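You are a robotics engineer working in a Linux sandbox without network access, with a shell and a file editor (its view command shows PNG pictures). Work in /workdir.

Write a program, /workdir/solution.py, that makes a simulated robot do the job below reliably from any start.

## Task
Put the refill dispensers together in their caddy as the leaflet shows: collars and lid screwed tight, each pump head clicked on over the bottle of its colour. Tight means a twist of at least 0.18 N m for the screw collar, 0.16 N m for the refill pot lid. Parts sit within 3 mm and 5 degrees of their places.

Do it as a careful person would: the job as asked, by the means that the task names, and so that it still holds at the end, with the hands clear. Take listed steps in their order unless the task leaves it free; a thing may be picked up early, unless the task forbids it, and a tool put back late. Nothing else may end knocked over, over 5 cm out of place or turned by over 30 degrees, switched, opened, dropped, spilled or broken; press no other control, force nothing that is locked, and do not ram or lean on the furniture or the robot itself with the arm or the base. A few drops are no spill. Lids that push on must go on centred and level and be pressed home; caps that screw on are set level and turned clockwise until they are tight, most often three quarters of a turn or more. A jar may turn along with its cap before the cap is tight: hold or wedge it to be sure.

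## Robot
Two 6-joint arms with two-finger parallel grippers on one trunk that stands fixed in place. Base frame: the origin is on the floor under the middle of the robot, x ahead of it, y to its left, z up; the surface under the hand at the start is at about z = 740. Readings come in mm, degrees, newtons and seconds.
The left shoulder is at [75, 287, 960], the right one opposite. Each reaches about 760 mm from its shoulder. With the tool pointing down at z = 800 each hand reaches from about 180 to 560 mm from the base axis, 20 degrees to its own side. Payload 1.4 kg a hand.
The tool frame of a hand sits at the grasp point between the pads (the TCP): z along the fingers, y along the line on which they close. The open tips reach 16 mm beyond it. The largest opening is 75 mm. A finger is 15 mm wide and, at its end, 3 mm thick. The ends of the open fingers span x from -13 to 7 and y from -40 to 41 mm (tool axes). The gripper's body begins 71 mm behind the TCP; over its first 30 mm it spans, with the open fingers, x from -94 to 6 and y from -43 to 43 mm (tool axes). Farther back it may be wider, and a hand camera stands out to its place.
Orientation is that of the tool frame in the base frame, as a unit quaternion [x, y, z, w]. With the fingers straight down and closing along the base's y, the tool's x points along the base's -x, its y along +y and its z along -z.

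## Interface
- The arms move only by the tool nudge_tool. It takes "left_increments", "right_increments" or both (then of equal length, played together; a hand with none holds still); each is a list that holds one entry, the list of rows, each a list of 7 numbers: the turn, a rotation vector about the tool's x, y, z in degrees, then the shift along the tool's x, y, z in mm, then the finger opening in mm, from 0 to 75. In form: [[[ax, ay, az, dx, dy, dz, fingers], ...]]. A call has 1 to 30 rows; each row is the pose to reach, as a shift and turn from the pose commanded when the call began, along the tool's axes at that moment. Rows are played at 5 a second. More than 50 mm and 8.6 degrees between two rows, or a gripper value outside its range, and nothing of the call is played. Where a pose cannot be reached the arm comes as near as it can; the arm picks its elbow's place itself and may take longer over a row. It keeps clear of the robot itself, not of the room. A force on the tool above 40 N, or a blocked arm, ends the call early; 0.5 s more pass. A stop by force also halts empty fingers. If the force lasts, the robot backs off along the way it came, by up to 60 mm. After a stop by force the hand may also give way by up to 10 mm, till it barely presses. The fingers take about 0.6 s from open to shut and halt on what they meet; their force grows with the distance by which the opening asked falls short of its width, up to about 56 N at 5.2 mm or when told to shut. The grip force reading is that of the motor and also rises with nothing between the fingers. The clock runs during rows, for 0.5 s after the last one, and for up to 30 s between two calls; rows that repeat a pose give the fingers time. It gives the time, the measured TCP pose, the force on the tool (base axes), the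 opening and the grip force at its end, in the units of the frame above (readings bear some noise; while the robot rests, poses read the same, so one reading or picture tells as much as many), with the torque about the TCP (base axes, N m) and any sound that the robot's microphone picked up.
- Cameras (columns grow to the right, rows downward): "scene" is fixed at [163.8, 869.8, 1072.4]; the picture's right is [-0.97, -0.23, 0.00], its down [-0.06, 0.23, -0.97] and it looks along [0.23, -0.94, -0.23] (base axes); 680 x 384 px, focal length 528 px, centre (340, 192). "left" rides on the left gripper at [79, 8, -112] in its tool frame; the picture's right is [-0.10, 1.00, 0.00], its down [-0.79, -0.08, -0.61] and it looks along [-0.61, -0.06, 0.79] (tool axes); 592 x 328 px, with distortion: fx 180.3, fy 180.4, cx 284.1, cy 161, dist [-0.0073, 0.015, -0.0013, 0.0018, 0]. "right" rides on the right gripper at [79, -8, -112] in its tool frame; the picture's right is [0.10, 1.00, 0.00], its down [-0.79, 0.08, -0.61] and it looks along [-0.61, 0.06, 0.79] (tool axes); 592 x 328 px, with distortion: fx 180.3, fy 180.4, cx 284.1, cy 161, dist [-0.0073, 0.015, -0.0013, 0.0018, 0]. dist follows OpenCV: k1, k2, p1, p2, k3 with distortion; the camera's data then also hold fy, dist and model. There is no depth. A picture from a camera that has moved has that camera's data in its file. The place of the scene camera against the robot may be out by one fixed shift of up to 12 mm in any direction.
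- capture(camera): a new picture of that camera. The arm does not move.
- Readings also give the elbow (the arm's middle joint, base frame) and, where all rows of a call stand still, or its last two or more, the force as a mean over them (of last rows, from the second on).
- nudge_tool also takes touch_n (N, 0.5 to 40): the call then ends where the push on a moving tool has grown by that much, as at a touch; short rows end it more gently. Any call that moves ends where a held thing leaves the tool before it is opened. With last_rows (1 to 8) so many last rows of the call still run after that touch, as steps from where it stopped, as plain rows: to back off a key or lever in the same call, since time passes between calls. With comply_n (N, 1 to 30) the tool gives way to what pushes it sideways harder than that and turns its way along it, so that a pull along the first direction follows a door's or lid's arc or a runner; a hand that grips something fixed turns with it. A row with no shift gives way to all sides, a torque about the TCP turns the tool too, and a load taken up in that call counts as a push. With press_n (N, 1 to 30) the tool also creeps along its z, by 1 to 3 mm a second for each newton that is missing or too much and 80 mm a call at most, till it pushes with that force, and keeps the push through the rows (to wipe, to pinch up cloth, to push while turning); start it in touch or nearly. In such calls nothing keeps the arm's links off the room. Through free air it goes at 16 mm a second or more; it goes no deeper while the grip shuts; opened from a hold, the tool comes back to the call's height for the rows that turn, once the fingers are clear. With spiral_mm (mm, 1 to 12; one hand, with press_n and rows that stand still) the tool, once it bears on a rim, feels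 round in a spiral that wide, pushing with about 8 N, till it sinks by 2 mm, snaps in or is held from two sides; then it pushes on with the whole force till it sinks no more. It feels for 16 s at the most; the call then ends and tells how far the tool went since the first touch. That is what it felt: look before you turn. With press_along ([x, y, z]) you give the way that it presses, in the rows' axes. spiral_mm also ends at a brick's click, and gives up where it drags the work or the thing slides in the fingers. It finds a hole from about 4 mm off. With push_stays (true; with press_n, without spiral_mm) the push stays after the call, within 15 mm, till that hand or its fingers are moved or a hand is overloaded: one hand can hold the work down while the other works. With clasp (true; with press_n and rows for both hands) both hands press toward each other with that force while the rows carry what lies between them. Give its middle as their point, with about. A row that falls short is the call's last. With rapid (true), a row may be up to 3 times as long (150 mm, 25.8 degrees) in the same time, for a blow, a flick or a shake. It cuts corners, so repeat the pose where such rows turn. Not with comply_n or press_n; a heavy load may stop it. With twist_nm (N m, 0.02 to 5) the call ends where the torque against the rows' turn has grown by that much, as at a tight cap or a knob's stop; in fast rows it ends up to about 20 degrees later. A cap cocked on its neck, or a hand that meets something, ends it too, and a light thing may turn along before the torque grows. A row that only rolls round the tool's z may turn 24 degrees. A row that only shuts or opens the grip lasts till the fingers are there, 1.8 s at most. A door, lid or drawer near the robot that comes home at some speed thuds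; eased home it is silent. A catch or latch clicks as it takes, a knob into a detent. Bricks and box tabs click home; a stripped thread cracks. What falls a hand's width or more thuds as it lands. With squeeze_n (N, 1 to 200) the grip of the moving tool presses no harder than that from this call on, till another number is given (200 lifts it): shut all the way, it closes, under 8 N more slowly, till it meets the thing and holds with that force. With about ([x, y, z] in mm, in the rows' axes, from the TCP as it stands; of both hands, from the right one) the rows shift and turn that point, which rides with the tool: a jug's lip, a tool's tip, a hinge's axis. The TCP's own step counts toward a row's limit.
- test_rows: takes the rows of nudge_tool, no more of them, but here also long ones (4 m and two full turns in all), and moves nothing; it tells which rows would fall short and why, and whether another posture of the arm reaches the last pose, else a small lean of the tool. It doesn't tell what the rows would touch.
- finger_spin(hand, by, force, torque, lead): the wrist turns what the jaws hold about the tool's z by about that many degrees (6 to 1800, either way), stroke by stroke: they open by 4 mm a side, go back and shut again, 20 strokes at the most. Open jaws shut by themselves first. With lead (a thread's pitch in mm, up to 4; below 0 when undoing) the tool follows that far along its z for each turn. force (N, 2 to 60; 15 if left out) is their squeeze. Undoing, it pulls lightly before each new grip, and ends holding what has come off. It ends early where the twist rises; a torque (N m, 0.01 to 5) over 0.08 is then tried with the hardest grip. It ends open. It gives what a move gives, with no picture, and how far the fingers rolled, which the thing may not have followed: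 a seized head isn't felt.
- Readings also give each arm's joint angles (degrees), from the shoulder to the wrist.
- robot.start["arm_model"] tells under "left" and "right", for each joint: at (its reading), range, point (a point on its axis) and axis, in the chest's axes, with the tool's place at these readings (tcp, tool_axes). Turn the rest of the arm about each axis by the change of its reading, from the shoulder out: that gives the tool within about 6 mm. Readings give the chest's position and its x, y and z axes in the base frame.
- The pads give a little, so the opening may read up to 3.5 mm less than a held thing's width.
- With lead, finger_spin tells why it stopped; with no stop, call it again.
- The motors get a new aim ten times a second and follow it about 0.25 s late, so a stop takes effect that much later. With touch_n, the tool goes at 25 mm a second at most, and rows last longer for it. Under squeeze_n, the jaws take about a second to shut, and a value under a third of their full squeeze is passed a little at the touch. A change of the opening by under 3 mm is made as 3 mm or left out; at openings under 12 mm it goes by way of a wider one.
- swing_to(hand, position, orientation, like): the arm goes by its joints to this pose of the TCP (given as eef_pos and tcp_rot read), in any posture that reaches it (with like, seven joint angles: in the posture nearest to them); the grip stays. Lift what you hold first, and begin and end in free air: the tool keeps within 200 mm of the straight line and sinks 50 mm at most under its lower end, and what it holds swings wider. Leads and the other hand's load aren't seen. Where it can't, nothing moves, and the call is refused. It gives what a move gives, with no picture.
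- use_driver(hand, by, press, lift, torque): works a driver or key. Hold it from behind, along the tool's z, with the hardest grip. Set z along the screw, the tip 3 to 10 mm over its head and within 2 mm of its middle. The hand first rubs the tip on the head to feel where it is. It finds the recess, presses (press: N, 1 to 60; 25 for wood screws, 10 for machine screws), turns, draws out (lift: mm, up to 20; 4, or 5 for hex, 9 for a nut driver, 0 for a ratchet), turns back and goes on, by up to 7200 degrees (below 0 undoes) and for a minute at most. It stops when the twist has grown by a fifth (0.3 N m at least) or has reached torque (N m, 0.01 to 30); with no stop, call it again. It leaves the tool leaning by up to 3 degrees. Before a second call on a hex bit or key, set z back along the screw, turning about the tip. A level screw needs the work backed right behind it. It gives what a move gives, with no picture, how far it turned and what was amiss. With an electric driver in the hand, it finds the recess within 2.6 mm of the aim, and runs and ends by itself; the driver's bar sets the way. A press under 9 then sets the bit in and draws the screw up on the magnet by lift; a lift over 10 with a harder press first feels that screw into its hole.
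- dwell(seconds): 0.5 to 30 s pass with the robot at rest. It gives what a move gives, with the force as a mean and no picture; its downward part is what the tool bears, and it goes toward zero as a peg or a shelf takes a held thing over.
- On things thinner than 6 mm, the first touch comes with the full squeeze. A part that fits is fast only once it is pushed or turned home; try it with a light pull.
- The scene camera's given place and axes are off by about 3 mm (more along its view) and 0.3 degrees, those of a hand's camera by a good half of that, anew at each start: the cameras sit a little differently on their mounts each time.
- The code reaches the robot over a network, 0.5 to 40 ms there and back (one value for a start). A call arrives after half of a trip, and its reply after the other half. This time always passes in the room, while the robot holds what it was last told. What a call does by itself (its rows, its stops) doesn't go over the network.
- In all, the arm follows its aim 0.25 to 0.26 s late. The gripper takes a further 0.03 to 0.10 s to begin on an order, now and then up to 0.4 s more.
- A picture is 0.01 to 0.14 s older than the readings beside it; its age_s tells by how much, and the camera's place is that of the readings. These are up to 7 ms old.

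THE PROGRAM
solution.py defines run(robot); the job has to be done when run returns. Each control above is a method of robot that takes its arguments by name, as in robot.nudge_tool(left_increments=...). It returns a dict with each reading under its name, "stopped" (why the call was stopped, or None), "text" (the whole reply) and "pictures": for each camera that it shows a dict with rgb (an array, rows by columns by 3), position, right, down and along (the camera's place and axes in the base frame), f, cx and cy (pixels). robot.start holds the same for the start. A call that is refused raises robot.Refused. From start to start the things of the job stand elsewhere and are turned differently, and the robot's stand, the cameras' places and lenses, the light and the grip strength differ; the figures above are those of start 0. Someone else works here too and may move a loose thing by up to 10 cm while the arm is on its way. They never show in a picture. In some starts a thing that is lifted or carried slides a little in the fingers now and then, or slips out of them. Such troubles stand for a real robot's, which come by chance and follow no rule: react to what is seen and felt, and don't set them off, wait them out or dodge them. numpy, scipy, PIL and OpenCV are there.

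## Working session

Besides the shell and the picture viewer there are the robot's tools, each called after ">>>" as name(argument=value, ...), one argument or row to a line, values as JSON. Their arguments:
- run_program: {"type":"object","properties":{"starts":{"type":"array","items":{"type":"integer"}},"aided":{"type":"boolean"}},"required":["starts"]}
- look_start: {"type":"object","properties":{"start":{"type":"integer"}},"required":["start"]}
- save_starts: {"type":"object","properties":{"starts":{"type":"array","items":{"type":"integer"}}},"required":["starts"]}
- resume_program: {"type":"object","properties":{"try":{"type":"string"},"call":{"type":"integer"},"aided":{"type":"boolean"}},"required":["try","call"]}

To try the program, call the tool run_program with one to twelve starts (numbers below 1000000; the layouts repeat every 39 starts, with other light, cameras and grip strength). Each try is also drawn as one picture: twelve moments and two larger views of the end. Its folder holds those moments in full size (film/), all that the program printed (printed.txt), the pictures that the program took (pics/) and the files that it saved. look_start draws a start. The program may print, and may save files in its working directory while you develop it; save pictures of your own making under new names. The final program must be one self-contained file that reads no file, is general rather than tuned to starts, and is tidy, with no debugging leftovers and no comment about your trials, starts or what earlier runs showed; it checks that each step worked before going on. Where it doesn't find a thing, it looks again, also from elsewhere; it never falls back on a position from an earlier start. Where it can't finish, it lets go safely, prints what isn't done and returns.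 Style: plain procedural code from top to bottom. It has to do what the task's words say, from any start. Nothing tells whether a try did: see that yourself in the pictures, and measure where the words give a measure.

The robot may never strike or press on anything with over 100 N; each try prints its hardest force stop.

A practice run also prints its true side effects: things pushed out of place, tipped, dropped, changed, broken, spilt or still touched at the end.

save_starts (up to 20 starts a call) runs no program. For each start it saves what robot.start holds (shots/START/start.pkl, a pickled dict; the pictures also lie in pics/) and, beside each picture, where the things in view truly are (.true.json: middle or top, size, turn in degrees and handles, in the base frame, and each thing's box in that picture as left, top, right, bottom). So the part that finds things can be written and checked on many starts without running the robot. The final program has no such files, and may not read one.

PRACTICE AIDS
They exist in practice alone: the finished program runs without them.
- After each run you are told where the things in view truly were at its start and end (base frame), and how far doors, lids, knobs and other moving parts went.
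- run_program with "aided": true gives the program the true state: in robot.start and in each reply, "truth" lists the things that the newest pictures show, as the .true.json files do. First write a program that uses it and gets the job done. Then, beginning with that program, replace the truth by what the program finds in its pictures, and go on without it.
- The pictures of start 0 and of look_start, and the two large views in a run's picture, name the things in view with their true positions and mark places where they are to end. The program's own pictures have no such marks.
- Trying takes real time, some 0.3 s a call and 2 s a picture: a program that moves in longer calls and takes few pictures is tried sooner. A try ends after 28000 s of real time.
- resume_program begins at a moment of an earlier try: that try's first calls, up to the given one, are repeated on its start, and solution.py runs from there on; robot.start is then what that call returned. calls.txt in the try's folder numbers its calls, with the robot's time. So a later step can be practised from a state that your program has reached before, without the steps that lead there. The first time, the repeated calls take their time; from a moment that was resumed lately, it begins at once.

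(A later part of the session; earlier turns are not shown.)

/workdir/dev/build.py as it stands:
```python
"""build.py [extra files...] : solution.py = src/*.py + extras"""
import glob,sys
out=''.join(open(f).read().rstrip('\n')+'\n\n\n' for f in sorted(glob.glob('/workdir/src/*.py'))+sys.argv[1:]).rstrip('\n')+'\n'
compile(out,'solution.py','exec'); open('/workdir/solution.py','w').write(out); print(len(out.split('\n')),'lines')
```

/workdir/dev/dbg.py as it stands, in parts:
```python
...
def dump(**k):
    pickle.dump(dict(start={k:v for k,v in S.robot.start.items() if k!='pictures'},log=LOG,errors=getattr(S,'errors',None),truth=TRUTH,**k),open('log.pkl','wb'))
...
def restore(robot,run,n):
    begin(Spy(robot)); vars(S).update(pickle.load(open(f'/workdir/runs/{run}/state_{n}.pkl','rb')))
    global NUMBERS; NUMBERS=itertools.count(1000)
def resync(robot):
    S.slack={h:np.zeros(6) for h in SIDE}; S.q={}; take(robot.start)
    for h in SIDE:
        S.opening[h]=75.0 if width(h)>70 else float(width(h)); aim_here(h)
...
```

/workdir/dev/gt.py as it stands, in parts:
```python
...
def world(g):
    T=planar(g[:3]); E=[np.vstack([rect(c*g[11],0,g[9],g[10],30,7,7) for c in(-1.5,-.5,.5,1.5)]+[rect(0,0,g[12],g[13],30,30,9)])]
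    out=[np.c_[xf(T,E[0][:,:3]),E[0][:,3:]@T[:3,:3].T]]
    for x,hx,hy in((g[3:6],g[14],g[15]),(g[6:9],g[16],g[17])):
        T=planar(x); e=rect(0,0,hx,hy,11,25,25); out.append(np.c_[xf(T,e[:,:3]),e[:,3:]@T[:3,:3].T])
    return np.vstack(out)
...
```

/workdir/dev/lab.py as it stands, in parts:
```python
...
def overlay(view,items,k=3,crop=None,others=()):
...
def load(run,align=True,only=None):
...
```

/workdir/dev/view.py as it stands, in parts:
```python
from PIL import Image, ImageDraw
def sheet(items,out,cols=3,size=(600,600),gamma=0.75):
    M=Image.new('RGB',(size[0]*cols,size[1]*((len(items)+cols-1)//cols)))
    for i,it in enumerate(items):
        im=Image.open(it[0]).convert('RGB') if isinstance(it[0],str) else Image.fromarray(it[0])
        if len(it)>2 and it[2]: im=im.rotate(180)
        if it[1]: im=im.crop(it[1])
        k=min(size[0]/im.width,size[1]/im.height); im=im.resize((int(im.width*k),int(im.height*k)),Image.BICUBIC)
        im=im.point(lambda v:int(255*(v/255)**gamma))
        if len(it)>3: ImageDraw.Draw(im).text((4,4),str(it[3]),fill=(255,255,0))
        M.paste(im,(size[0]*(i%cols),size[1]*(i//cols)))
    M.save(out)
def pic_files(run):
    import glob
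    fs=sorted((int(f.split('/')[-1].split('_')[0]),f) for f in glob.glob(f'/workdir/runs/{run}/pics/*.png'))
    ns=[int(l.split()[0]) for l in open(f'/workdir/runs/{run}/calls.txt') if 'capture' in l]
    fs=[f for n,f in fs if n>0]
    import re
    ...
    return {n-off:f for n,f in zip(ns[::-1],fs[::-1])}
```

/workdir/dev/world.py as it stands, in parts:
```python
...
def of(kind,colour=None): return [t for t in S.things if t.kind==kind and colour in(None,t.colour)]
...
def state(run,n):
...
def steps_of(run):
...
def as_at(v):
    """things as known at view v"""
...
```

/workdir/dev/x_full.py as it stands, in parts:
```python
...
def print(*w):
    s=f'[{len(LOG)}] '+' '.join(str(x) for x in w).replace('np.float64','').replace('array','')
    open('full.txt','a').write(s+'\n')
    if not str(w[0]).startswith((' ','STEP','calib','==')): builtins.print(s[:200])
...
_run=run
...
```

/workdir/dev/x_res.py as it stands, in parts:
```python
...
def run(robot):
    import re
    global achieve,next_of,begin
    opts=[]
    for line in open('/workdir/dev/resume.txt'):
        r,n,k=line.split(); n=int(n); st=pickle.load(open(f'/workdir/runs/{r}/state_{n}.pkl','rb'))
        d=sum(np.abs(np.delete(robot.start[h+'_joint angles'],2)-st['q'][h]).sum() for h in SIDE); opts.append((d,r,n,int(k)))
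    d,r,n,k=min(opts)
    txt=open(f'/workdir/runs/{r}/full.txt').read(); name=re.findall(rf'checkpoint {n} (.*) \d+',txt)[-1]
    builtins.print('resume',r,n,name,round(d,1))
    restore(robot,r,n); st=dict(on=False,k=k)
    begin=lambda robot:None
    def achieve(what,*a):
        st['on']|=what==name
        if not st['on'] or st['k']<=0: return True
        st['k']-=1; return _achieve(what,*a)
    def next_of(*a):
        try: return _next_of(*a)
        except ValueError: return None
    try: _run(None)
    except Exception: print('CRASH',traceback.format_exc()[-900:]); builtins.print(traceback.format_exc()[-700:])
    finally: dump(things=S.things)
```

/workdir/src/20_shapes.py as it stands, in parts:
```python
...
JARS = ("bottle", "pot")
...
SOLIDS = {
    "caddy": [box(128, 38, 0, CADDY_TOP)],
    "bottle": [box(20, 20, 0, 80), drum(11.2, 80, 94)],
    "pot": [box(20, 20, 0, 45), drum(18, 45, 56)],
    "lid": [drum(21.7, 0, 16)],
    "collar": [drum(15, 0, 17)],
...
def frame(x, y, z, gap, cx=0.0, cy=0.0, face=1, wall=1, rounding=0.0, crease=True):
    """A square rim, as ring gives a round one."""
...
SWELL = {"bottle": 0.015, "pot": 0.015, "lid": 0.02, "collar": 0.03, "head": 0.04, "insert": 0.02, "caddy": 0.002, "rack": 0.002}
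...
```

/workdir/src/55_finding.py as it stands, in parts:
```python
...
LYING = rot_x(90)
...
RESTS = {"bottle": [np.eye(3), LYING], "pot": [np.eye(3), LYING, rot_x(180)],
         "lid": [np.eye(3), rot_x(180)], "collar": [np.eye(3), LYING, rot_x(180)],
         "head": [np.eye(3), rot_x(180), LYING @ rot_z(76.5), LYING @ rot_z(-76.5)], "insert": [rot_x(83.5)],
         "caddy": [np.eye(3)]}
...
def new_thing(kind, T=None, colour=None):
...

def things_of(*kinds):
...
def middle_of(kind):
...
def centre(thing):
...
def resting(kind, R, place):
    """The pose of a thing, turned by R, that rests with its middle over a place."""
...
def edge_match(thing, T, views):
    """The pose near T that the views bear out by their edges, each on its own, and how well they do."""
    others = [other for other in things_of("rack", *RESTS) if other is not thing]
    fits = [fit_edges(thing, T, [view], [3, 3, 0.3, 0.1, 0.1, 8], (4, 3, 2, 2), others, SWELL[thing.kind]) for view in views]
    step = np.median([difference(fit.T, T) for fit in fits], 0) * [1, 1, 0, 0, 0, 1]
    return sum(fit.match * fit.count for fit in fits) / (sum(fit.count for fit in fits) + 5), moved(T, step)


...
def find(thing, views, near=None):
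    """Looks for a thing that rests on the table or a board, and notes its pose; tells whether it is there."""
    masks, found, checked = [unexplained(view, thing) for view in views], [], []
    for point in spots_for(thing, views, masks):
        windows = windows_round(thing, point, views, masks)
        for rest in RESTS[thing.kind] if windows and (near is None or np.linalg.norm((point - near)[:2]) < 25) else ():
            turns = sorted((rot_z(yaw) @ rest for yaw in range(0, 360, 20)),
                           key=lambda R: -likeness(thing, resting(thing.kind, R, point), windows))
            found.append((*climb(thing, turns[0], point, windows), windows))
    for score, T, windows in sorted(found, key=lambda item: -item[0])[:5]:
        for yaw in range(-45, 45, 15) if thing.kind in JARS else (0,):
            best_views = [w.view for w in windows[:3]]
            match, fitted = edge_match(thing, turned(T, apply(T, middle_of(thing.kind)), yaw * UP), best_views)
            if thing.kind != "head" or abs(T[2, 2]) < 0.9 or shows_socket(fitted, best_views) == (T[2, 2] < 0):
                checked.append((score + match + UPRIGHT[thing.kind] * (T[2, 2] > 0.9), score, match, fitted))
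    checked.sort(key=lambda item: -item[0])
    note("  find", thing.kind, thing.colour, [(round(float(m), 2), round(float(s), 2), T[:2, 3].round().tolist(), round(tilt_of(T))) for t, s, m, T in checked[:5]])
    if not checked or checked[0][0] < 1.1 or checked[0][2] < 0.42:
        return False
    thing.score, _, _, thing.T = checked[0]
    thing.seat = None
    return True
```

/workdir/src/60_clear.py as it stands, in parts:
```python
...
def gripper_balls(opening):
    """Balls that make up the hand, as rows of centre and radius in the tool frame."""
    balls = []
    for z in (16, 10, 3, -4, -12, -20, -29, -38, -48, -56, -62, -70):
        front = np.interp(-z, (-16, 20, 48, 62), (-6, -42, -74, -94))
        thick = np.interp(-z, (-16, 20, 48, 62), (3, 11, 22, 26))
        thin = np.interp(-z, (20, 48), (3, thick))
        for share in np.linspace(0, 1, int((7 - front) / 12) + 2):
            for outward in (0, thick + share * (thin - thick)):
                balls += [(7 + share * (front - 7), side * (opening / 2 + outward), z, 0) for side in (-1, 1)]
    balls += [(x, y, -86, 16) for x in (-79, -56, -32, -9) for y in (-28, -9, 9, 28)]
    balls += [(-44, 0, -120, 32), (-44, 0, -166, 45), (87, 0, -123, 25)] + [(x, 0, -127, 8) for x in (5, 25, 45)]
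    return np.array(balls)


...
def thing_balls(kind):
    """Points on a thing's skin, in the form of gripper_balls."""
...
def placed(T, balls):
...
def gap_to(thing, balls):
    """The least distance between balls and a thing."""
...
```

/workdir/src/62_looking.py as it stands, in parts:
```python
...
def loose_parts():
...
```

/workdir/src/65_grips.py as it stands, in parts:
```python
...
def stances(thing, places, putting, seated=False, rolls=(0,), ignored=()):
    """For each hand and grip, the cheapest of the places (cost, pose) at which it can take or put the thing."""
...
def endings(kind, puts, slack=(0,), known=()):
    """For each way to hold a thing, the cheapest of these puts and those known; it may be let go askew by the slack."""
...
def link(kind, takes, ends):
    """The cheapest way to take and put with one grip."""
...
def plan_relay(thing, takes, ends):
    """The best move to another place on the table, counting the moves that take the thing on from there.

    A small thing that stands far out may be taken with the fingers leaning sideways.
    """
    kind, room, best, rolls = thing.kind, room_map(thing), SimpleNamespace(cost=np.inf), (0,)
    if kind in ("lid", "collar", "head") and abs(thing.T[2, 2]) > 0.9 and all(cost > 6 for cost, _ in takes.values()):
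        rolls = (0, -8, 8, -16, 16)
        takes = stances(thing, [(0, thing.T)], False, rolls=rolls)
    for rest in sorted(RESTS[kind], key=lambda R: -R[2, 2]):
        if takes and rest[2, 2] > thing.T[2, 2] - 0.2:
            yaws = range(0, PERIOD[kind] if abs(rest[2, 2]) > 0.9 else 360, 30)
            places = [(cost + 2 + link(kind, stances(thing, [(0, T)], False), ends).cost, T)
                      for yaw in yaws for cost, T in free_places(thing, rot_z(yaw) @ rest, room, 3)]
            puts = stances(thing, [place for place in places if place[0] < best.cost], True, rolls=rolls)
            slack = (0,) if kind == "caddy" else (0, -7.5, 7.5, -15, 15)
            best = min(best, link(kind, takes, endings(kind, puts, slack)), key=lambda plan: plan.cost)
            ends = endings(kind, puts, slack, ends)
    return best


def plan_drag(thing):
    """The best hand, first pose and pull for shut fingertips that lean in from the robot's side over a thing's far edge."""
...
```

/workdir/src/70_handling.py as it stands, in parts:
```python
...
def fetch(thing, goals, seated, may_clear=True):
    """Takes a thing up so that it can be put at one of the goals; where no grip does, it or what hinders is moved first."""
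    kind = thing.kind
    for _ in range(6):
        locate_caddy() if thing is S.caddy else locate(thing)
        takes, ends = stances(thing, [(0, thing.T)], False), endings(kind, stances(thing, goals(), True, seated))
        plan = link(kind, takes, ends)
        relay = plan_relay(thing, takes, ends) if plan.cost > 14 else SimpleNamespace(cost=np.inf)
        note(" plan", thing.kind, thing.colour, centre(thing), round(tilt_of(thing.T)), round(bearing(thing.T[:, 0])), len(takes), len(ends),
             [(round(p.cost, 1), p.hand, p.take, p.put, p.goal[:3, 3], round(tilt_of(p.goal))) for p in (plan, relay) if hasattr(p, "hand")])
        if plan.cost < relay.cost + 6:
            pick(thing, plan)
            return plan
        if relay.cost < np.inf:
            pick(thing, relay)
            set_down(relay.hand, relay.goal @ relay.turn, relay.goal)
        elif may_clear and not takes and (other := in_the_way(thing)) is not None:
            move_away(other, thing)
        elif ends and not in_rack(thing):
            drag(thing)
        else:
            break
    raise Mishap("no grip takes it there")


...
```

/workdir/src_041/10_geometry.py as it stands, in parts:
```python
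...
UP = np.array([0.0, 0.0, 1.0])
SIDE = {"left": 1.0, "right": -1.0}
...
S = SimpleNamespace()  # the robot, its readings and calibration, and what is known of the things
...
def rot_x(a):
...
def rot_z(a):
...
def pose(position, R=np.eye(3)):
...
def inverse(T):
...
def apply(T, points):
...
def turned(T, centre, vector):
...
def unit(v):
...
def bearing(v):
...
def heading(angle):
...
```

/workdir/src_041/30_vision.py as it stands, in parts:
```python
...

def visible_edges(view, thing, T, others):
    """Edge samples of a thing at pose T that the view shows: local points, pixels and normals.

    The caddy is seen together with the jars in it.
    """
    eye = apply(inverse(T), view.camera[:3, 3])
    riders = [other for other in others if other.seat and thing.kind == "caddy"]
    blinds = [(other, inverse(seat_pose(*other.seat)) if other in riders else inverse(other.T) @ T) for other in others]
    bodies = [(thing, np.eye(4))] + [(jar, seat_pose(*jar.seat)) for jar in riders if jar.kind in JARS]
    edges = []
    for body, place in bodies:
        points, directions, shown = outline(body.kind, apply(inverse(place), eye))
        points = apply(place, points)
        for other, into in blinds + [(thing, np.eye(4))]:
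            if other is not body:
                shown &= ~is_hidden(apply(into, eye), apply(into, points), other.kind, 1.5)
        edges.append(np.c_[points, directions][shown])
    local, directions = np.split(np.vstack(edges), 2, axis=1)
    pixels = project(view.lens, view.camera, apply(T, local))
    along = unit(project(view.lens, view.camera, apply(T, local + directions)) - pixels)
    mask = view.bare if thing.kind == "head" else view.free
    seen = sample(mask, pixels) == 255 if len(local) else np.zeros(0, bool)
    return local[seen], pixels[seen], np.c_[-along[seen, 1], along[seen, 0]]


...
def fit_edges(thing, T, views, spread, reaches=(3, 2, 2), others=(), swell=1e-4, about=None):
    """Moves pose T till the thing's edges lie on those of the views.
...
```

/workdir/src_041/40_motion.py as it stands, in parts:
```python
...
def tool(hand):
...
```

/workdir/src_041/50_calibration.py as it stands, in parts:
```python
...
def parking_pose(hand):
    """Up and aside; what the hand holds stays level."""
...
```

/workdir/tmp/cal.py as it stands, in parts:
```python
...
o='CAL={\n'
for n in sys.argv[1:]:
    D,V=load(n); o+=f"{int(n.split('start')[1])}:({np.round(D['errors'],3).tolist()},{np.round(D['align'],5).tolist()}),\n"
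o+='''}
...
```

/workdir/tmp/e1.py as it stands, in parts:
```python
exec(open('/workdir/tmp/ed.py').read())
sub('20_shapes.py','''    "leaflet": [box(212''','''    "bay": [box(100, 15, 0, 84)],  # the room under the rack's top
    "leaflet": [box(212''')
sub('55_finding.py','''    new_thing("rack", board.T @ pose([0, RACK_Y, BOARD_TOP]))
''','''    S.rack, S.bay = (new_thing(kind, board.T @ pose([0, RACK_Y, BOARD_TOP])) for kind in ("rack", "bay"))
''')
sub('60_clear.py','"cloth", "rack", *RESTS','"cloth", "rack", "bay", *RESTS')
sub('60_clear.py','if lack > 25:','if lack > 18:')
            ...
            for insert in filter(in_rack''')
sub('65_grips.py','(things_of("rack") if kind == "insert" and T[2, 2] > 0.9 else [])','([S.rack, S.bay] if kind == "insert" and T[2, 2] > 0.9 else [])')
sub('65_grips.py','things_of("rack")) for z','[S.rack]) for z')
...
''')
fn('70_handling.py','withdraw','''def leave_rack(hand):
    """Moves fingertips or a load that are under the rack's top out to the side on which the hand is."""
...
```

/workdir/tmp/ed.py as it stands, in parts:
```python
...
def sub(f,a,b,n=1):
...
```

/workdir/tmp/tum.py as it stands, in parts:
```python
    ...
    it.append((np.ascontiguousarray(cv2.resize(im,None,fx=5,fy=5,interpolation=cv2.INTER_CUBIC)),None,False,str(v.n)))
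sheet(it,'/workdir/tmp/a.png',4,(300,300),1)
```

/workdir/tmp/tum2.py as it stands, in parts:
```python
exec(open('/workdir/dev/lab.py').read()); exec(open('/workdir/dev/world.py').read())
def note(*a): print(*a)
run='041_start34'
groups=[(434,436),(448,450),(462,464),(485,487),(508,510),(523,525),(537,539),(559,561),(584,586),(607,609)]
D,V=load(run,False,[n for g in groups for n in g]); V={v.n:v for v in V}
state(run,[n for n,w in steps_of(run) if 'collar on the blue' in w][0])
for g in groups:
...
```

```bash
cd /workdir; export OMP_NUM_THREADS=1 OPENBLAS_NUM_THREADS=1; cat > tmp/tum3.py <<'EOF'
exec(open('/workdir/dev/lab.py').read()); exec(open('/workdir/dev/world.py').read())
def note(*a): print(*a)
run='041_start34'
ns=[432,434,436,448,450,462,464,506,508,510,512,514,523,525,527,529,537,539,559,561,584,586]
D,V=load(run,False,ns); it=[]
state(run,[n for n,w in steps_of(run) if 'collar on the blue' in w][0])
for v in V:
    as_at(v)
    t=[t for t in v.truth if 'collar' in t['name'] and t['centre'][2]<790 and t['tilt']>20][0]
    c=min([x for x in of('collar') if x.seat is None],key=lambda x:np.linalg.norm(x.T[:2,3]-t['centre'][:2]))
    others=[o for o in things_of('rack',*RESTS) if o is not c]; out=[]; p=centre(c)
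    hyps=[np.eye(3),rot_x(180)] if t['tilt']>150 else [LYING,rot_z(180)@LYING]
    for R in hyps:
        fits=[fit_edges(c,resting('collar',rot_z(y)@R,p+r*heading(a)),[v],[3,3,.3,.1,.1,8],(4,3,2,2),others,.03) for r,a in [(0,0)]+[(r,a) for r in(3,6) for a in range(0,360,60)] for y in (0,)]
        f=max(fits,key=lambda f:f.match); out.append((round(fits[0].match,2),round(f.match,2),f.count,(apply(f.T,[0,0,8.5])-p)[:2].round().tolist()))
        if v.n in(434,436,508,510,512,514): it.append((overlay(v,[(c,f.T)],6,8,others),None,False,f'{v.n} {f.match:.2f}'))
    print(v.n,t['yaw'],t['tilt'],str(out).replace('np.float64',''))
sheet(it,'/workdir/tmp/a.png',4,(300,300),1)
EOF
rm -f tmp/a.png; python3 tmp/tum3.py | cut -c1-230
```

```text
432 -90.0 180 [((0.49), (0.61), 75, [-3.0, -5.0]), ((0.49), (0.89), 99, [-2.0, -6.0])]
434 -90.0 180 [((0.66), (0.69), 75, [2.0, -2.0]), ((0.89), (0.89), 99, [1.0, -1.0])]
436 -90.0 180 [((0.51), (0.58), 70, [2.0, 2.0]), ((0.9), (0.9), 92, [1.0, 1.0])]
448 -90.0 180 [((0.72), (0.72), 74, [1.0, 0.0]), ((0.88), (0.88), 98, [1.0, 0.0])]
450 -90.0 180 [((0.54), (0.59), 70, [1.0, -1.0]), ((0.82), (0.82), 97, [1.0, 0.0])]
462 -90.0 180 [((0.64), (0.68), 75, [1.0, 0.0]), ((0.84), (0.86), 99, [0.0, 1.0])]
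464 -90.0 180 [((0.58), (0.58), 68, [-1.0, -1.0]), ((0.79), (0.89), 92, [1.0, 0.0])]
506 -180.0 90 [((0.75), (0.83), 62, [-6.0, -3.0]), ((0.84), (0.85), 74, [-3.0, -3.0])]
508 -180.0 90 [((0.71), (0.71), 99, [-0.0, -1.0]), ((0.61), (0.63), 75, [1.0, -1.0])]
510 -180.0 90 [((0.65), (0.66), 75, [-0.0, 1.0]), ((0.67), (0.68), 99, [-0.0, 1.0])]
512 -180.0 90 [((0.54), (0.55), 99, [-1.0, 2.0]), ((0.76), (0.79), 75, [-1.0, 2.0])]
514 -180.0 90 [((0.43), (0.55), 99, [-0.0, -6.0]), ((0.76), (0.76), 75, [-0.0, -0.0])]
523 -180.0 90 [((0.68), (0.7), 99, [0.0, -1.0]), ((0.77), (0.78), 75, [0.0, -1.0])]
525 -180.0 90 [((0.6), (0.63), 75, [-2.0, 2.0]), ((0.6), (0.64), 99, [1.0, 0.0])]
527 -180.0 90 [((0.57), (0.69), 75, [-0.0, -0.0]), ((0.66), (0.7), 99, [-0.0, 0.0])]
529 -180.0 90 [((0.52), (0.59), 74, [1.0, 3.0]), ((0.68), (0.69), 98, [-0.0, -4.0])]
537 -180.0 90 [((0.77), (0.83), 71, [-1.0, 0.0]), ((0.83), (0.89), 60, [0.0, -1.0])]
539 -180.0 90 [((0.73), (0.73), 75, [3.0, 1.0]), ((0.76), (0.76), 99, [1.0, 0.0])]
559 0.0 90 [((0.76), (0.84), 65, [-2.0, 0.0]), ((0.67), (0.84), 42, [-2.0, 1.0])]
561 0.0 90 [((0.75), (0.76), 75, [-1.0, -0.0]), ((0.69), (0.74), 99, [-4.0, 3.0])]
584 -180.0 90 [((0.77), (0.89), 85, [1.0, -1.0]), ((0.9), (0.94), 46, [-0.0, -1.0])]
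586 -180.0 90 [((0.58), (0.67), 75, [-2.0, 2.0]), ((0.75), (0.83), 99, [2.0, 0.0])]
```

View /workdir/tmp/a.png

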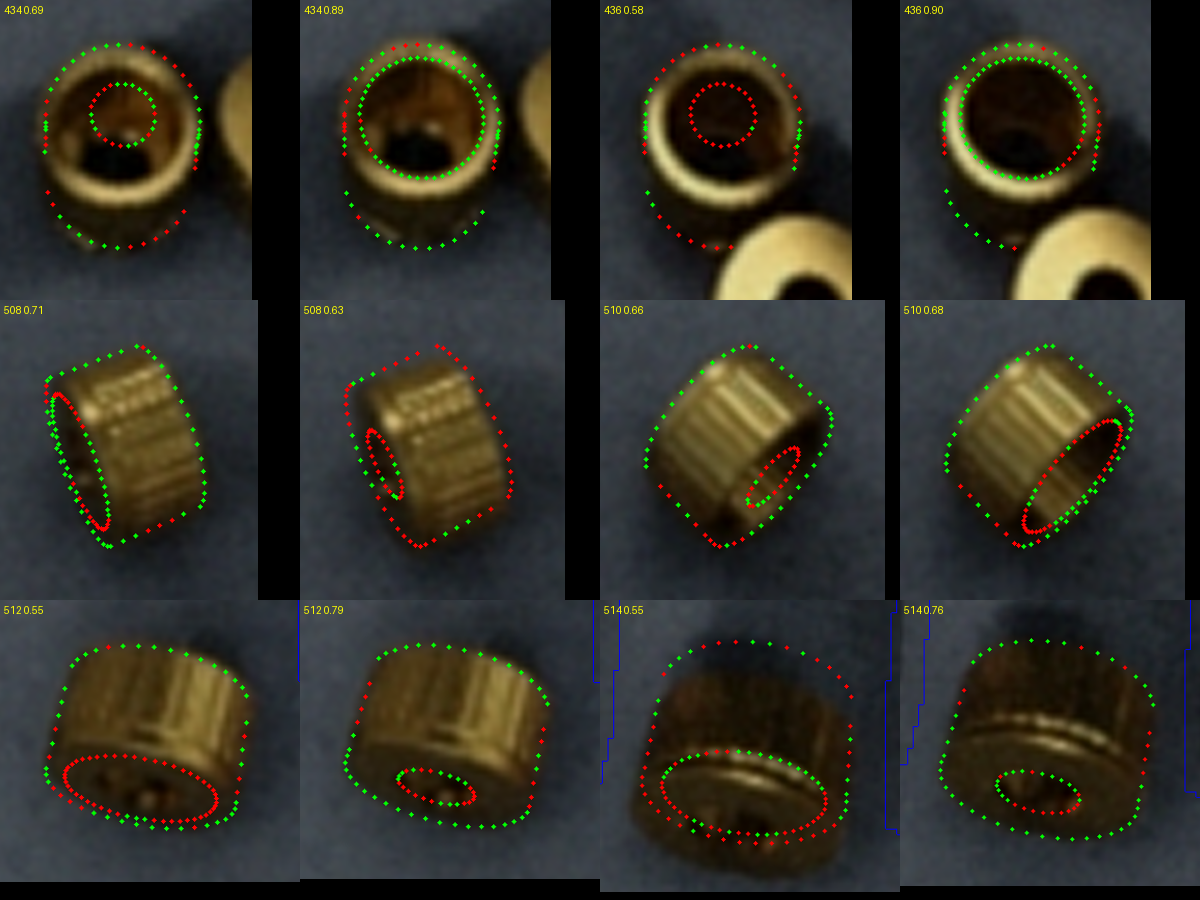

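```bash
cd /workdir; export OMP_NUM_THREADS=1 OPENBLAS_NUM_THREADS=1; cat > tmp/e2.py <<'EOF'
exec(open('/workdir/tmp/ed.py').read())
sub('30_vision.py','''        points = apply(place, points)
''','''        if is_two_faced(body.kind, T):
            shown &= np.hypot(points[:, 0], points[:, 1]) > 13
        points = apply(place, points)
''')
sub('30_vision.py','''def visible_edges(''','''def is_two_faced(kind, T):
    """Whether it is a collar on its side, whose two ends look too much alike to go by."""
    return kind == "collar" and abs(T[2, 2]) < 0.5


def visible_edges(''')
sub('55_finding.py','''    fits = [fit_edges(thing, T, [view], [3, 3, 0.3, 0.1, 0.1, 8], (4, 3, 2, 2), others, SWELL[thing.kind]) for view in views]
''','''    starts = [T] + [pose(3 * heading(angle)) @ T for angle in range(0, 360, 90) if thing.kind in ("collar", "lid")]
    fits = [max((fit_edges(thing, start, [view], [3, 3, 0.3, 0.1, 0.1, 8], (4, 3, 2, 2), others, SWELL[thing.kind])
                 for start in starts), key=lambda fit: fit.match) for view in views]
''')
sub('55_finding.py','''        for yaw in range(-45, 45, 15) if thing.kind in JARS else (0,):
''','''        for yaw in (0,) if thing.kind in ("collar", "lid", "head") else (0, 180) if abs(T[2, 2]) < 0.5 else range(-45, 45, 15):
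''')
sub('55_finding.py','''    thing.score, _, _, thing.T = checked[0]
    thing.seat = None
''','''    thing.score, _, _, T = checked[0]
    if is_two_faced(thing.kind, T) and thing.T is not None and T[:3, 2] @ thing.T[:3, 2] < 0:
        T = turned(T, apply(T, middle_of(thing.kind)), 180 * UP)
    thing.T, thing.seat = T, None
''')
sub('65_grips.py','ends = endings(kind, puts, slack, ends)','ends = endings(kind, puts, slack, () if kind == "collar" else ends)')
sub('70_handling.py','plan = link(kind, takes, ends)','plan = link(kind, takes, {} if is_two_faced(kind, thing.T) else ends)')
EOF
python3 tmp/e2.py; sed -i 's/(485,487),//' tmp/tum2.py; python3 tmp/tum2.py | cut -c1-200; ls dev tmp | tr '\n' ' '
```

```text
(434, 436) [493.0, -284.0, 756.0] -90.0 180   find collar gold [(0.85, 0.82, [490.0, -282.0], 180), (0.58, 0.82, [488.0, -283.0], 0), (0.58, 0.84, [477.0, -283.0], 90)]
     [ 0. -0. -1.] 0.5
(448, 450) [493.0, -284.0, 756.0] -90.0 180   find collar gold [(0.83, 0.74, [490.0, -282.0], 180), (0.57, 0.74, [490.0, -283.0], 0), (0.59, 0.71, [482.0, -280.0], 90)]
     [ 0. -0. -1.] 0.5
(462, 464) [493.0, -284.0, 756.0] -90.0 180   find collar gold [(0.7, 0.82, [489.0, -283.0], 180), (0.58, 0.82, [487.0, -285.0], 0), (0.64, 0.84, [476.0, -282.0], 90)]
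     [ 0. -0. -1.] 0.5
(508, 510) [419.0, -260.0, 763.0] -180.0 90   find collar gold [(0.81, 0.79, [417.0, -249.0], 90), (0.53, 0.68, [419.0, -258.0], 0), (0.55, 0.68, [419.0, -259.0], 180)]
     [-0.01 -1.    0.  ] 0.5
(523, 525) [419.0, -260.0, 763.0] -180.0 90   find collar gold [(0.79, 0.82, [416.0, -249.0], 90), (0.53, 0.68, [421.0, -256.0], 0), (0.52, 0.68, [417.0, -258.0], 180)]
     [-0.01 -1.    0.  ] 0.6
(537, 539) [419.0, -260.0, 763.0] -180.0 90   find collar gold [(0.77, 0.83, [418.0, -250.0], 90), (0.52, 0.68, [417.0, -260.0], 0), (0.58, 0.68, [417.0, -259.0], 180)]
     [-0. -1.  0.] 0.6
(559, 561) [423.0, -259.0, 763.0] 0.0 90   find collar gold [(0.81, 0.83, [421.0, -248.0], 90), (0.51, 0.69, [422.0, -258.0], 0), (0.56, 0.69, [419.0, -256.0], 180)]
     [ 0.03 -1.    0.  ] 0.5
(584, 586) [421.0, -258.0, 763.0] -180.0 90   find collar gold [(0.79, 0.82, [421.0, -248.0], 90), (0.57, 0.67, [422.0, -257.0], 0), (0.58, 0.67, [417.0, -256.0], 180)]
     [ 0.02 -1.    0.  ] 0.5
(607, 609) [421.0, -256.0, 763.0] -2.0 90   find collar gold [(0.76, 0.81, [419.0, -245.0], 90), (0.52, 0.67, [420.0, -252.0], 0), (0.53, 0.67, [421.0, -254.0], 180)]
     [-0.05 -1.    0.  ] 0.5
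dev: ba.py base0.py base1.py build.py cal.py calls.py dbg.py eng0.py gt.py hook.txt kin.py kin0.py lab.py resume.txt sh.py view.py world.py x1.py x2.py x2lib.py x3.py x4.py x5.py x6.py x_full.py x_hook.py x_res.py x_survey.py  tmp: a.png a.py al.py b.png b.py b2.py ba_005_start3.pkl ba_005_start5.pkl ba_005_start7.pkl c.py c2.py cal.py cal_full.py cf_005_start3.pkl cf_005_start5.pkl cf_005_start7.pkl cs.py d.py dims.py dr.py e.py e1.py e2.py e3.py ed.py ev.py f.py far.py fu.py g.py gt_005_start3.pkl gt_005_start5.pkl gt_005_start7.pkl h.py h2.py held.pkl j.py k.py l.py lay.py ln.py logo.py m.py m0.png m18.png m27.png m36.png m9.png mask.png med_left.png med_right.png mk.py mv.py o.py o0.txt o1 o1.txt o2 osc.py p.py p2.py plan.py q.py r.py r.txt r2.py rack.npy s.py s1.py st.py t.py t1.py t2.py t3.py t4.py tab.py tum.py tum2.py tum3.py v.py w.py why.py 
```

```bash
cd /workdir; export OMP_NUM_THREADS=1 OPENBLAS_NUM_THREADS=1; cat >> dev/world.py <<'EOF'
def upgrade():
    if not hasattr(S,'bay') or not any(t is S.bay for t in S.things): S.rack=of('rack')[0]; S.bay=new_thing('bay',S.rack.T)
EOF
cat > tmp/rk.py <<'EOF'
exec(open('/workdir/dev/lab.py').read()); exec(open('/workdir/dev/world.py').read())
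def note(*a): pass
run,kind=sys.argv[1:3]
state(run,[n for n,w in steps_of(run) if ('collar on the blue' if kind=='collar' else 'blue head') in w][0]); upgrade()
c=[x for x in of(kind) if x.seat is None and x.colour!='pink'][0]
print(run,'rack',S.rack.T[:2,3],round(bearing(S.rack.T[:,0])),'others',[apply(inverse(S.rack.T),centre(o))[:2].round().tolist() for o in loose_parts() if o is not c and o.kind!='lid'])
for y in(60,45,30,15,0,-15,-30,-45):
    row=''
    for x in(-120,-75,-40,0,40,75,120):
        c.T=resting(kind,c.T[:3,:3],apply(S.rack.T,[x,y,0]))
        if min(gap_to(o,placed(c.T,thing_balls(kind))) for o in things_of('rack',*RESTS) if o is not c)<2: row+='     .      '; continue
        t=stances(c,[(0,c.T)],False)
        if not t: t=stances(c,[(0,c.T)],False,rolls=(0,-8,8,-16,16))
        if t: row+=f' g{min(v[0] for v in t.values()):5.1f}     '
        else:
            cost,hand,T,pull=plan_drag(c)
            row+=f' d{cost:4.0f} {np.linalg.norm(pull):2.0f}/{(apply(T,[0,0,16])-centre(c))@-unit(pull)-SOLIDS[kind][0][2][0]:2.0f}' if hand else '  ---       '
    print(f'{y:4d}',row)
EOF
(python3 tmp/rk.py 041_start34 collar > tmp/o1.txt & python3 tmp/rk.py 041_start16 collar > tmp/o2.txt; wait; cat tmp/o1.txt tmp/o2.txt)
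```

```text
041_start34 rack [ 528.38 -302.92] -90 others [[-70.0, -70.0], [26.0, -131.0], [78.0, 55.0], [-12.0, -200.0]]
  60  g  1.9      g  2.6      g  2.5      g  3.1       ---            .       g  8.1     
  45  g  7.5      g 20.7      g 27.6      g 27.6      g 27.6          .       g 15.5     
  30  g 21.5      d  50 75/ 1 d  45 75/ 1  ---        d  46 75/ 0     .       g 15.8     
  15  g 20.8      d  27 75/11 d  16 75/10 d  13 75/10 d  15 75/ 7 d  16 75/ 7 g 24.5     
   0  g 20.5      g 10.7      d  10 55/11 d   6 75/10 d   8 75/10 d   9 75/10 g 20.5     
 -15  g 21.9      d  11 35/10 d   5 55/10 d   5 55/10 d   5 55/11 d   6 55/11 g 20.9     
 -30  g 17.7      g  8.1      g 15.4      g 15.4      g  8.3      g  8.3      g 18.4     
 -45  g 16.9          .       g  6.1      g  3.0      g  2.9      g  2.9      g 17.2     Traceback (most recent call last):
  File "/workdir/tmp/rk.py", line 4, in <module>
    state(run,[n for n,w in steps_of(run) if ('collar on the blue' if kind=='collar' else 'blue head') in w][0]); upgrade()
              ~~~~~~~~~~~~~~~~~~~~~~~~~~~~~~~~~~~~~~~~~~~~~~~~~~~~~~~~~~~~~~~~~~~~~~~~~~~~~~~~~~~~~~~~~~~~~~^^^
IndexError: list index out of range
```

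```bash
cd /workdir; export OMP_NUM_THREADS=1 OPENBLAS_NUM_THREADS=1; python3 - <<'EOF'
exec(open('/workdir/tmp/ed.py').read())
sub('60_clear.py','''    """Balls that make up the hand, as rows of centre and radius in the tool frame."""''','''    """Balls that make up the hand and fill the gap between its fingers, as rows of centre and radius in the tool frame."""''')
sub('60_clear.py','''            for outward in (0, thick + share * (thin - thick)):
                balls += [(7 + share * (front - 7), side * (opening / 2 + outward), z, 0) for side in (-1, 1)]
''','''            inner, outer = opening / 2, opening / 2 + thick + share * (thin - thick)
            balls += [(7 + share * (front - 7), y, z, 0) for y in (-outer, -inner, 0, inner, outer)]
''')
EOF
sed -i "s/('collar on the blue' if kind=='collar' else 'blue head')/('collar on the green' if kind=='collar' else 'blue head')/" tmp/rk.py
(python3 tmp/rk.py 041_start40 head > tmp/o1.txt & python3 tmp/rk.py 041_start16 collar > tmp/o2.txt; wait; cat tmp/o1.txt tmp/o2.txt)
```

```text
041_start40 rack [ 515.02 -257.4 ] -92 others [[-93.0, -105.0]]
  60  g  7.5      g  3.4      g  3.0      g  3.0      g  3.8      g  3.0      g  0.3     
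  45  g 31.0      g 11.7      g 11.0      g  8.4      g  8.0      g  6.3      g 20.1     
  30  g 24.9      d  45 75/ 1  ---         ---         ---         ---        g 19.4     
  15  g 22.0      d  17 55/ 8 d  18 55/ 7 d  17 55/ 8 d  17 55/ 8 d  18 55/ 8 g 22.5     
   0  g 21.5      d   8 55/11 d   6 75/10 d   6 75/11 d   6 75/11 d   6 75/11 g 17.6     
 -15  g 20.4      d   6 55/11 d   4 55/10 d   4 55/11 d   4 55/11 d   4 55/11 g 16.9     
 -30  g 16.6      g  9.5      g  9.5      g  9.5      g  9.5      g  9.5      g 16.7     
 -45  g 16.1      g  3.0      g  3.0      g  2.9      g  2.9      g  2.9      g 15.7     
041_start16 rack [ 492.13 -207.39] -90 others [[-21.0, -45.0], [55.0, -60.0], [-19.0, 75.0], [58.0, -135.0], [-18.0, -211.0]]
  60  g  1.2      g  2.8       ---            .       g  3.9      g  2.8      g  0.1     
  45  g 16.0      g  6.8      g  6.0      g  6.9      g  5.6      g  5.6      g 19.6     
  30  g 15.5      g 17.5      d  49 75/ 1 g  7.1      g  5.7      g  5.7      g 10.2     
  15  g 15.1      d  36 55/ 5 d  42 55/ 5 d  40 55/ 5 d  20 75/10 d  45 55/ 1 g 21.6     
   0  g 15.0      d  17 55/11 d  21 55/11 d  10 75/11 d  14 75/10 d  15 55/11 g 23.1     
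 -15  g 15.0      d  13 35/11 d  25 75/11 d   9 55/10 d  13 55/10 d   8 55/10 g 20.3     
 -30  g 14.8      g  7.1          .           .       g 16.9      g 14.6      g 15.9     
 -45  g 13.7      g  3.0          .           .           .           .       g 15.1     
```

```bash
cd /workdir; cat dev/hook.txt | head -5; grep -n "checkpoint\|not where" runs/041_start16/full.txt runs/041_start34/full.txt | grep -v "insert\|pocket" | cut -c1-110; python3 - <<'EOF'
s=open('/workdir/dev/x_res.py').read()
s=s.replace("restore(robot,r,n); st=","restore(robot,r,n)\n    if not hasattr(S,'bay'): S.rack=things_of('rack')[0]; S.bay=new_thing('bay',S.rack.T)\n    if d>4: resync(robot); S.working=max(SIDE,key=lambda h:np.linalg.norm(tool(h)[:3,3]-parking_pose(h)[:3,3]))\n    st=")
s=s.replace("d,r,n,k=min(opts)","d,r,n,k=min(opts)\n    if d>4: d,r,n,k=min(opts,key=lambda o:np.abs(pickle.load(open(f'/workdir/runs/{o[1]}/log.pkl','rb'))['log'][o[2]-1].get('time',0)-robot.start['time'])+1e4*(np.abs(np.subtract(pickle.load(open(f'/workdir/runs/{o[1]}/log.pkl','rb'))['start']['arm_model']['left']['tcp'],robot.start.get('arm_model',{}).get('left',{}).get('tcp',0))).sum()>1e9))")
open('/workdir/dev/x_res.py','w').write(s)
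EOF
sed -n 395,399p runs/041_start34/calls.txt | cut -c1-120; sed -n 326,330p runs/041_start16/calls.txt | cut -c1-120
```

```text
RUN,STATE,WORKING,KIND,OLD,NEW='041_start16',313,'right','collar',(423,-136),(503.6,-142.1)
TRIALS_=[('head',(566,-194),62,6,4,30),('head',(348,-260),62,6,4,25),('head',(330,-260),55,6,4,20),('head',(279,-195),55,6,4,20),('collar',(432,-259),58,4,4,30),('collar',(420,-259),58,2,6,30)]
runs/041_start16/full.txt:1:[0] == checkpoint 0 looking round 0
runs/041_start16/full.txt:15:[58] == checkpoint 58 the caddy to a handy place 39
runs/041_start16/full.txt:207:[313] == checkpoint 313 a collar on the green bottle 55
runs/041_start16/full.txt:212:[318] a collar on the green bottle: it is not where it was
runs/041_start16/full.txt:262:[414] == checkpoint 414 the hands clear 138
runs/041_start34/full.txt:1:[0] == checkpoint 0 looking round 0
runs/041_start34/full.txt:15:[58] == checkpoint 58 the caddy to a handy place 39
runs/041_start34/full.txt:207:[314] == checkpoint 314 a collar on the green bottle 55
runs/041_start34/full.txt:257:[389] == checkpoint 389 a collar on the blue bottle 59
runs/041_start34/full.txt:264:[397] a collar on the blue bottle: it is not where it was
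runs/041_start34/full.txt:292:[440] a collar on the blue bottle: it is not where it was
runs/041_start34/full.txt:302:[454] a collar on the blue bottle: it is not where it was
runs/041_start34/full.txt:335:[514] a collar on the blue bottle: it is not where it was
runs/041_start34/full.txt:344:[529] a collar on the blue bottle: it is not where it was
runs/041_start34/full.txt:389:[613] a collar on the blue bottle: it is not where it was
runs/041_start34/full.txt:486:[788] == checkpoint 788 the hands clear 261
395 727.9 s capture
396 729.9 s nudge_tool
397 729.9 s capture
398 730.8 s nudge_tool
399 733.1 s nudge_tool
326 587.3 s capture
327 590.1 s nudge_tool
328 590.2 s capture
329 604.0 s nudge_tool
330 611.4 s nudge_tool
```

```bash
cd /workdir; cat > dev/x_res.py <<'EOF'
# resume at a STEP: dev/resume.txt lines "run state nsteps [call]"
_achieve,_next_of=achieve,next_of
def run(robot):
    import re
    global achieve,next_of,begin
    opts=[]
    for line in open('/workdir/dev/resume.txt'):
        r,n,k,*c=line.split(); n=int(n); c=int(c[0]) if c else n
        l=[l for l in pickle.load(open(f'/workdir/runs/{r}/log.pkl','rb'))['log'][:c] if 'left_joint angles' in l][-1]
        opts.append((sum(np.abs(np.subtract(robot.start[h+'_joint angles'],l[h+'_joint angles'])).sum() for h in SIDE),r,n,int(k),c))
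    d,r,n,k,c=min(opts)
    txt=open(f'/workdir/runs/{r}/full.txt').read(); name=re.findall(rf'checkpoint {n} (.*) \d+',txt)[-1]
    builtins.print('resume',r,n,name,round(d,1))
    restore(robot,r,n); st=dict(on=False,k=k)
    if not hasattr(S,'bay'): S.rack=things_of('rack')[0]; S.bay=new_thing('bay',S.rack.T)
    if c!=n: resync(robot); S.working=max(SIDE,key=lambda h:np.linalg.norm(tool(h)[:3,3]-parking_pose(h)[:3,3]))
    begin=lambda robot:None
    def achieve(what,*a):
        st['on']|=what==name
        if not st['on'] or st['k']<=0: return True
        st['k']-=1; return _achieve(what,*a)
    def next_of(*a):
        try: return _next_of(*a)
        except ValueError: return None
    try: _run(None)
    except Exception: print('CRASH',traceback.format_exc()[-900:]); builtins.print(traceback.format_exc()[-700:])
    finally: dump(things=S.things)
EOF
printf '041_start16 313 1 328\n041_start34 389 1 399\n' > dev/resume.txt; python3 dev/build.py dev/dbg.py dev/x_full.py dev/x_res.py
```

```text
2358 lines
```

>>> resume_program(
  try="041_start16",
  call=328,
  aided=true,
)

```text
start 16: the program ran to its end; ended at 945 s after 156 calls; force stops 0; side effects: none; picture: runs/047_start16/film.png
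truly, at the start (base frame, mm): bottle caddy middle [432.0, 40.0, 755.0], turned 149.0 degrees; cleanser dispenser middle [441.0, 281.0, 795.0], turned 95.0 degrees; pump insert middle [480.0, -135.0, 812.0], turned -90.0 degrees; toner dispenser middle [460.0, 415.0, 795.0], turned -90.0 degrees; pump insert middle [480.0, -205.0, 812.0], turned -90.0 degrees; lotion dispenser middle [361.0, 323.0, 795.0], turned 161.0 degrees; pump insert middle [480.0, -275.0, 812.0], turned -90.0 degrees; refill pot middle [370.0, 390.0, 776.0], turned -90.0 degrees; screw collar middle [410.0, -135.0, 756.0], turned -90.0 degrees; pump head middle [554.0, -194.0, 749.0], turned -11.0 degrees; screw collar middle [435.0, -185.0, 756.0], turned 1.0 degrees; pump head middle [336.0, -260.0, 757.0], turned -112.0 degrees; screw collar middle [420.0, -259.0, 756.0], turned -121.0 degrees; pump head middle [267.0, -195.0, 747.0], turned -103.0 degrees; refill pot lid middle [563.0, 299.0, 748.0], turned -74.0 degrees; pump board middle [415.0, -205.0, 789.0], turned -90.0 degrees
truly, at the end (base frame, mm): bottle caddy middle [300.0, 63.0, 755.0], turned 90.0 degrees; cleanser dispenser middle [300.0, -30.0, 795.0], turned 88.0 degrees; pump insert middle [300.0, 94.0, 816.0], turned -87.0 degrees; toner dispenser middle [300.0, 32.0, 795.0], turned 180.0 degrees; pump insert middle [301.0, 32.0, 816.0], turned -85.0 degrees; lotion dispenser middle [300.0, 94.0, 795.0], turned 90.0 degrees; pump insert middle [300.0, -31.0, 816.0], turned -88.0 degrees; refill pot middle [301.0, 156.0, 776.0], turned -180.0 degrees; screw collar middle [300.0, -30.0, 838.0], turned -144.0 degrees; pump head middle [554.0, -194.0, 749.0], turned -11.0 degrees; screw collar middle [435.0, -185.0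, 756.0], turned 1.0 degrees; pump head middle [336.0, -260.0, 757.0], turned -112.0 degrees; screw collar middle [420.0, -259.0, 756.0], turned -121.0 degrees; pump head middle [267.0, -195.0, 747.0], turned -103.0 degrees; refill pot lid middle [563.0, 299.0, 748.0], turned -74.0 degrees; pump board middle [415.0, -205.0, 789.0], turned -90.0 degrees
resume 041_start16 313 a collar on the green bottle 0.0
[156] All done.
```

```bash
cd /workdir; grep -v "refit\|^ \[\|load\|wiggle\|  down\|touch\|hover" runs/047_start16/full.txt | cut -c1-220
```

```text
[1]   aim here [ 0.2   0.19 -0.03  0.05 -0.05  0.  ] 75.0
[2]   aim here [-0.23  0.3  -0.32 -0.04  0.02 -0.01] 75.0
[2] == checkpoint 315 a collar on the green bottle 1
[2] STEP a collar on the green bottle
[4]   find collar gold []
[4]   find collar gold [(0.9, 0.92, [503.0, -141.0], 0), (0.71, 0.92, [490.0, -147.0], 90), (0.5, 0.92, [505.0, -142.0], 180)]
[8]   find collar gold [(0.91, 0.84, [504.0, -142.0], 0), (0.74, 0.82, [496.0, -140.0], 90), (0.56, 0.84, [503.0, -142.0], 180)]
[8]  plan collar gold [ 503.56 -142.18  756.5 ] 0 20 0 30 []
[8]  drag 22.05503347816859 right [[   0.18    0.43    0.88  511.58]
[19]   find collar gold [(0.92, 0.82, [456.0, -135.0], 0), (0.66, 0.82, [455.0, -135.0], 180), (0.61, 0.8, [446.0, -139.0], 90)]
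[19]  plan collar gold [ 455.54 -135.08  756.5 ] 0 4 8 30 [((9.1), 'left', (345, (45.0), 0), (210, (45.0), 0), ([312.36, -30.21, 835.48]), 0)]
[28]   shut 30.1 [-0.92 -1.35  3.58 -0.03 -0.06 -0.1 ]
[108]   seat True [-0.42 -0.22  1.56  0.13  0.    0.  ]
[108]   strokes left 0 -247 -37
[115]   stroke 210 False 0.03 [-0.63 -0.92 -2.38] 28.8
[122]   stroke 419 False 0.0 [-0.04 -0.62 -2.78] 29.4
[129]   stroke 629 False 0.05 [-0.05 -1.66 -2.81] 29.8
[136]   aim here [ 0.17  0.09 -0.17  0.01 -0.    0.01] 30.1
[136]   stroke 728 True -0.02 [ 1.41  0.35 -2.45] 30.1
[137]    tighten -138.1 0.11 [-0.16, -0.18, 0.15]
[138]    tighten -139.7 0.19 [-0.09, -0.19, 0.23]
[139]    tighten -140.8 0.23 [0.01, -0.16, 0.27]
[140]    tighten -142.0 0.24 [-0.01, -0.17, 0.28]
[141]    tighten -143.0 0.28 [-0.06, -0.22, 0.32]
[142]    tighten -144.0 0.28 [-0.05, -0.19, 0.32]
[143]    tighten -144.8 0.27 [-0.01, -0.16, 0.31]
[144]    tighten -145.5 0.37 [0.0, -0.17, 0.41]
[145]    tighten -146.0 0.34 [-0.08, -0.12, 0.38]
[145]   tightened 738 109 True
[151]    tighten -38.3 0.31 [-0.16, -0.22, 0.35]
[152]    tighten -39.6 0.33 [-0.12, -0.19, 0.37]
[152]   tightened 740 3 True
[156]   seat True [ 0.02 -0.12  0.33  0.62 -0.09  0.  ]
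[156] All done.
```

>>> resume_program(
  try="041_start34",
  call=399,
  aided=true,
)

```text
start 34: the program ran to its end; ended at 980 s after 97 calls; force stops 0; side effects: none; picture: runs/048_start34/film.png
truly, at the start (base frame, mm): bottle caddy middle [477.0, -67.0, 755.0], turned 159.0 degrees; cleanser dispenser middle [510.0, 185.0, 795.0], turned -90.0 degrees; pump insert middle [530.0, -235.0, 812.0], turned -90.0 degrees; toner dispenser middle [481.0, 323.0, 795.0], turned 86.0 degrees; pump insert middle [530.0, -305.0, 812.0], turned -90.0 degrees; lotion dispenser middle [620.0, 202.0, 787.0], turned -176.0 degrees; pump insert middle [530.0, -375.0, 812.0], turned -90.0 degrees; refill pot middle [481.0, 254.0, 776.0], turned -75.0 degrees; screw collar middle [460.0, -235.0, 756.0], turned -90.0 degrees; pump head middle [407.0, -328.0, 757.0], turned 110.0 degrees; screw collar middle [477.0, -316.0, 756.0], turned -75.0 degrees; pump head middle [586.0, -396.0, 749.0], turned -43.0 degrees; screw collar middle [425.0, -396.0, 756.0], turned 96.0 degrees; pump head middle [331.0, -286.0, 749.0], turned 168.0 degrees; refill pot lid middle [620.0, 291.0, 748.0], turned -156.0 degrees; pump board middle [465.0, -305.0, 789.0], turned -90.0 degrees
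truly, at the end (base frame, mm): bottle caddy middle [316.0, -21.0, 755.0], turned 90.0 degrees; cleanser dispenser middle [316.0, -114.0, 795.0], turned -92.0 degrees; pump insert middle [316.0, -115.0, 816.0], turned -109.0 degrees; toner dispenser middle [316.0, -52.0, 795.0], turned -2.0 degrees; pump insert middle [316.0, -52.0, 816.0], turned -94.0 degrees; lotion dispenser middle [316.0, 10.0, 795.0], turned 90.0 degrees; pump insert middle [315.0, 9.0, 816.0], turned -60.0 degrees; refill pot middle [316.0, 72.0, 776.0], turned 0.0 degrees; screw collar middle [316.0, -52.0, 838.0], turned 101.0 degrees; pump head middle [407.0, -328.0, 757.0], turned 110.0 degrees; screw collar middle [477.0, -316.0, 756.0], turned -75.0 degrees; pump head middle [586.0, -396.0, 749.0], turned -43.0 degrees; screw collar middle [316.0, -114.0, 838.0], turned 152.0 degrees; pump head middle [331.0, -286.0, 749.0], turned 168.0 degrees; refill pot lid middle [620.0, 291.0, 748.0], turned -156.0 degrees; bottle board middle [465.0, 250.0, 745.0], turned -90.0 degrees
resume 041_start34 389 a collar on the blue bottle 0.0
[97] All done.
```

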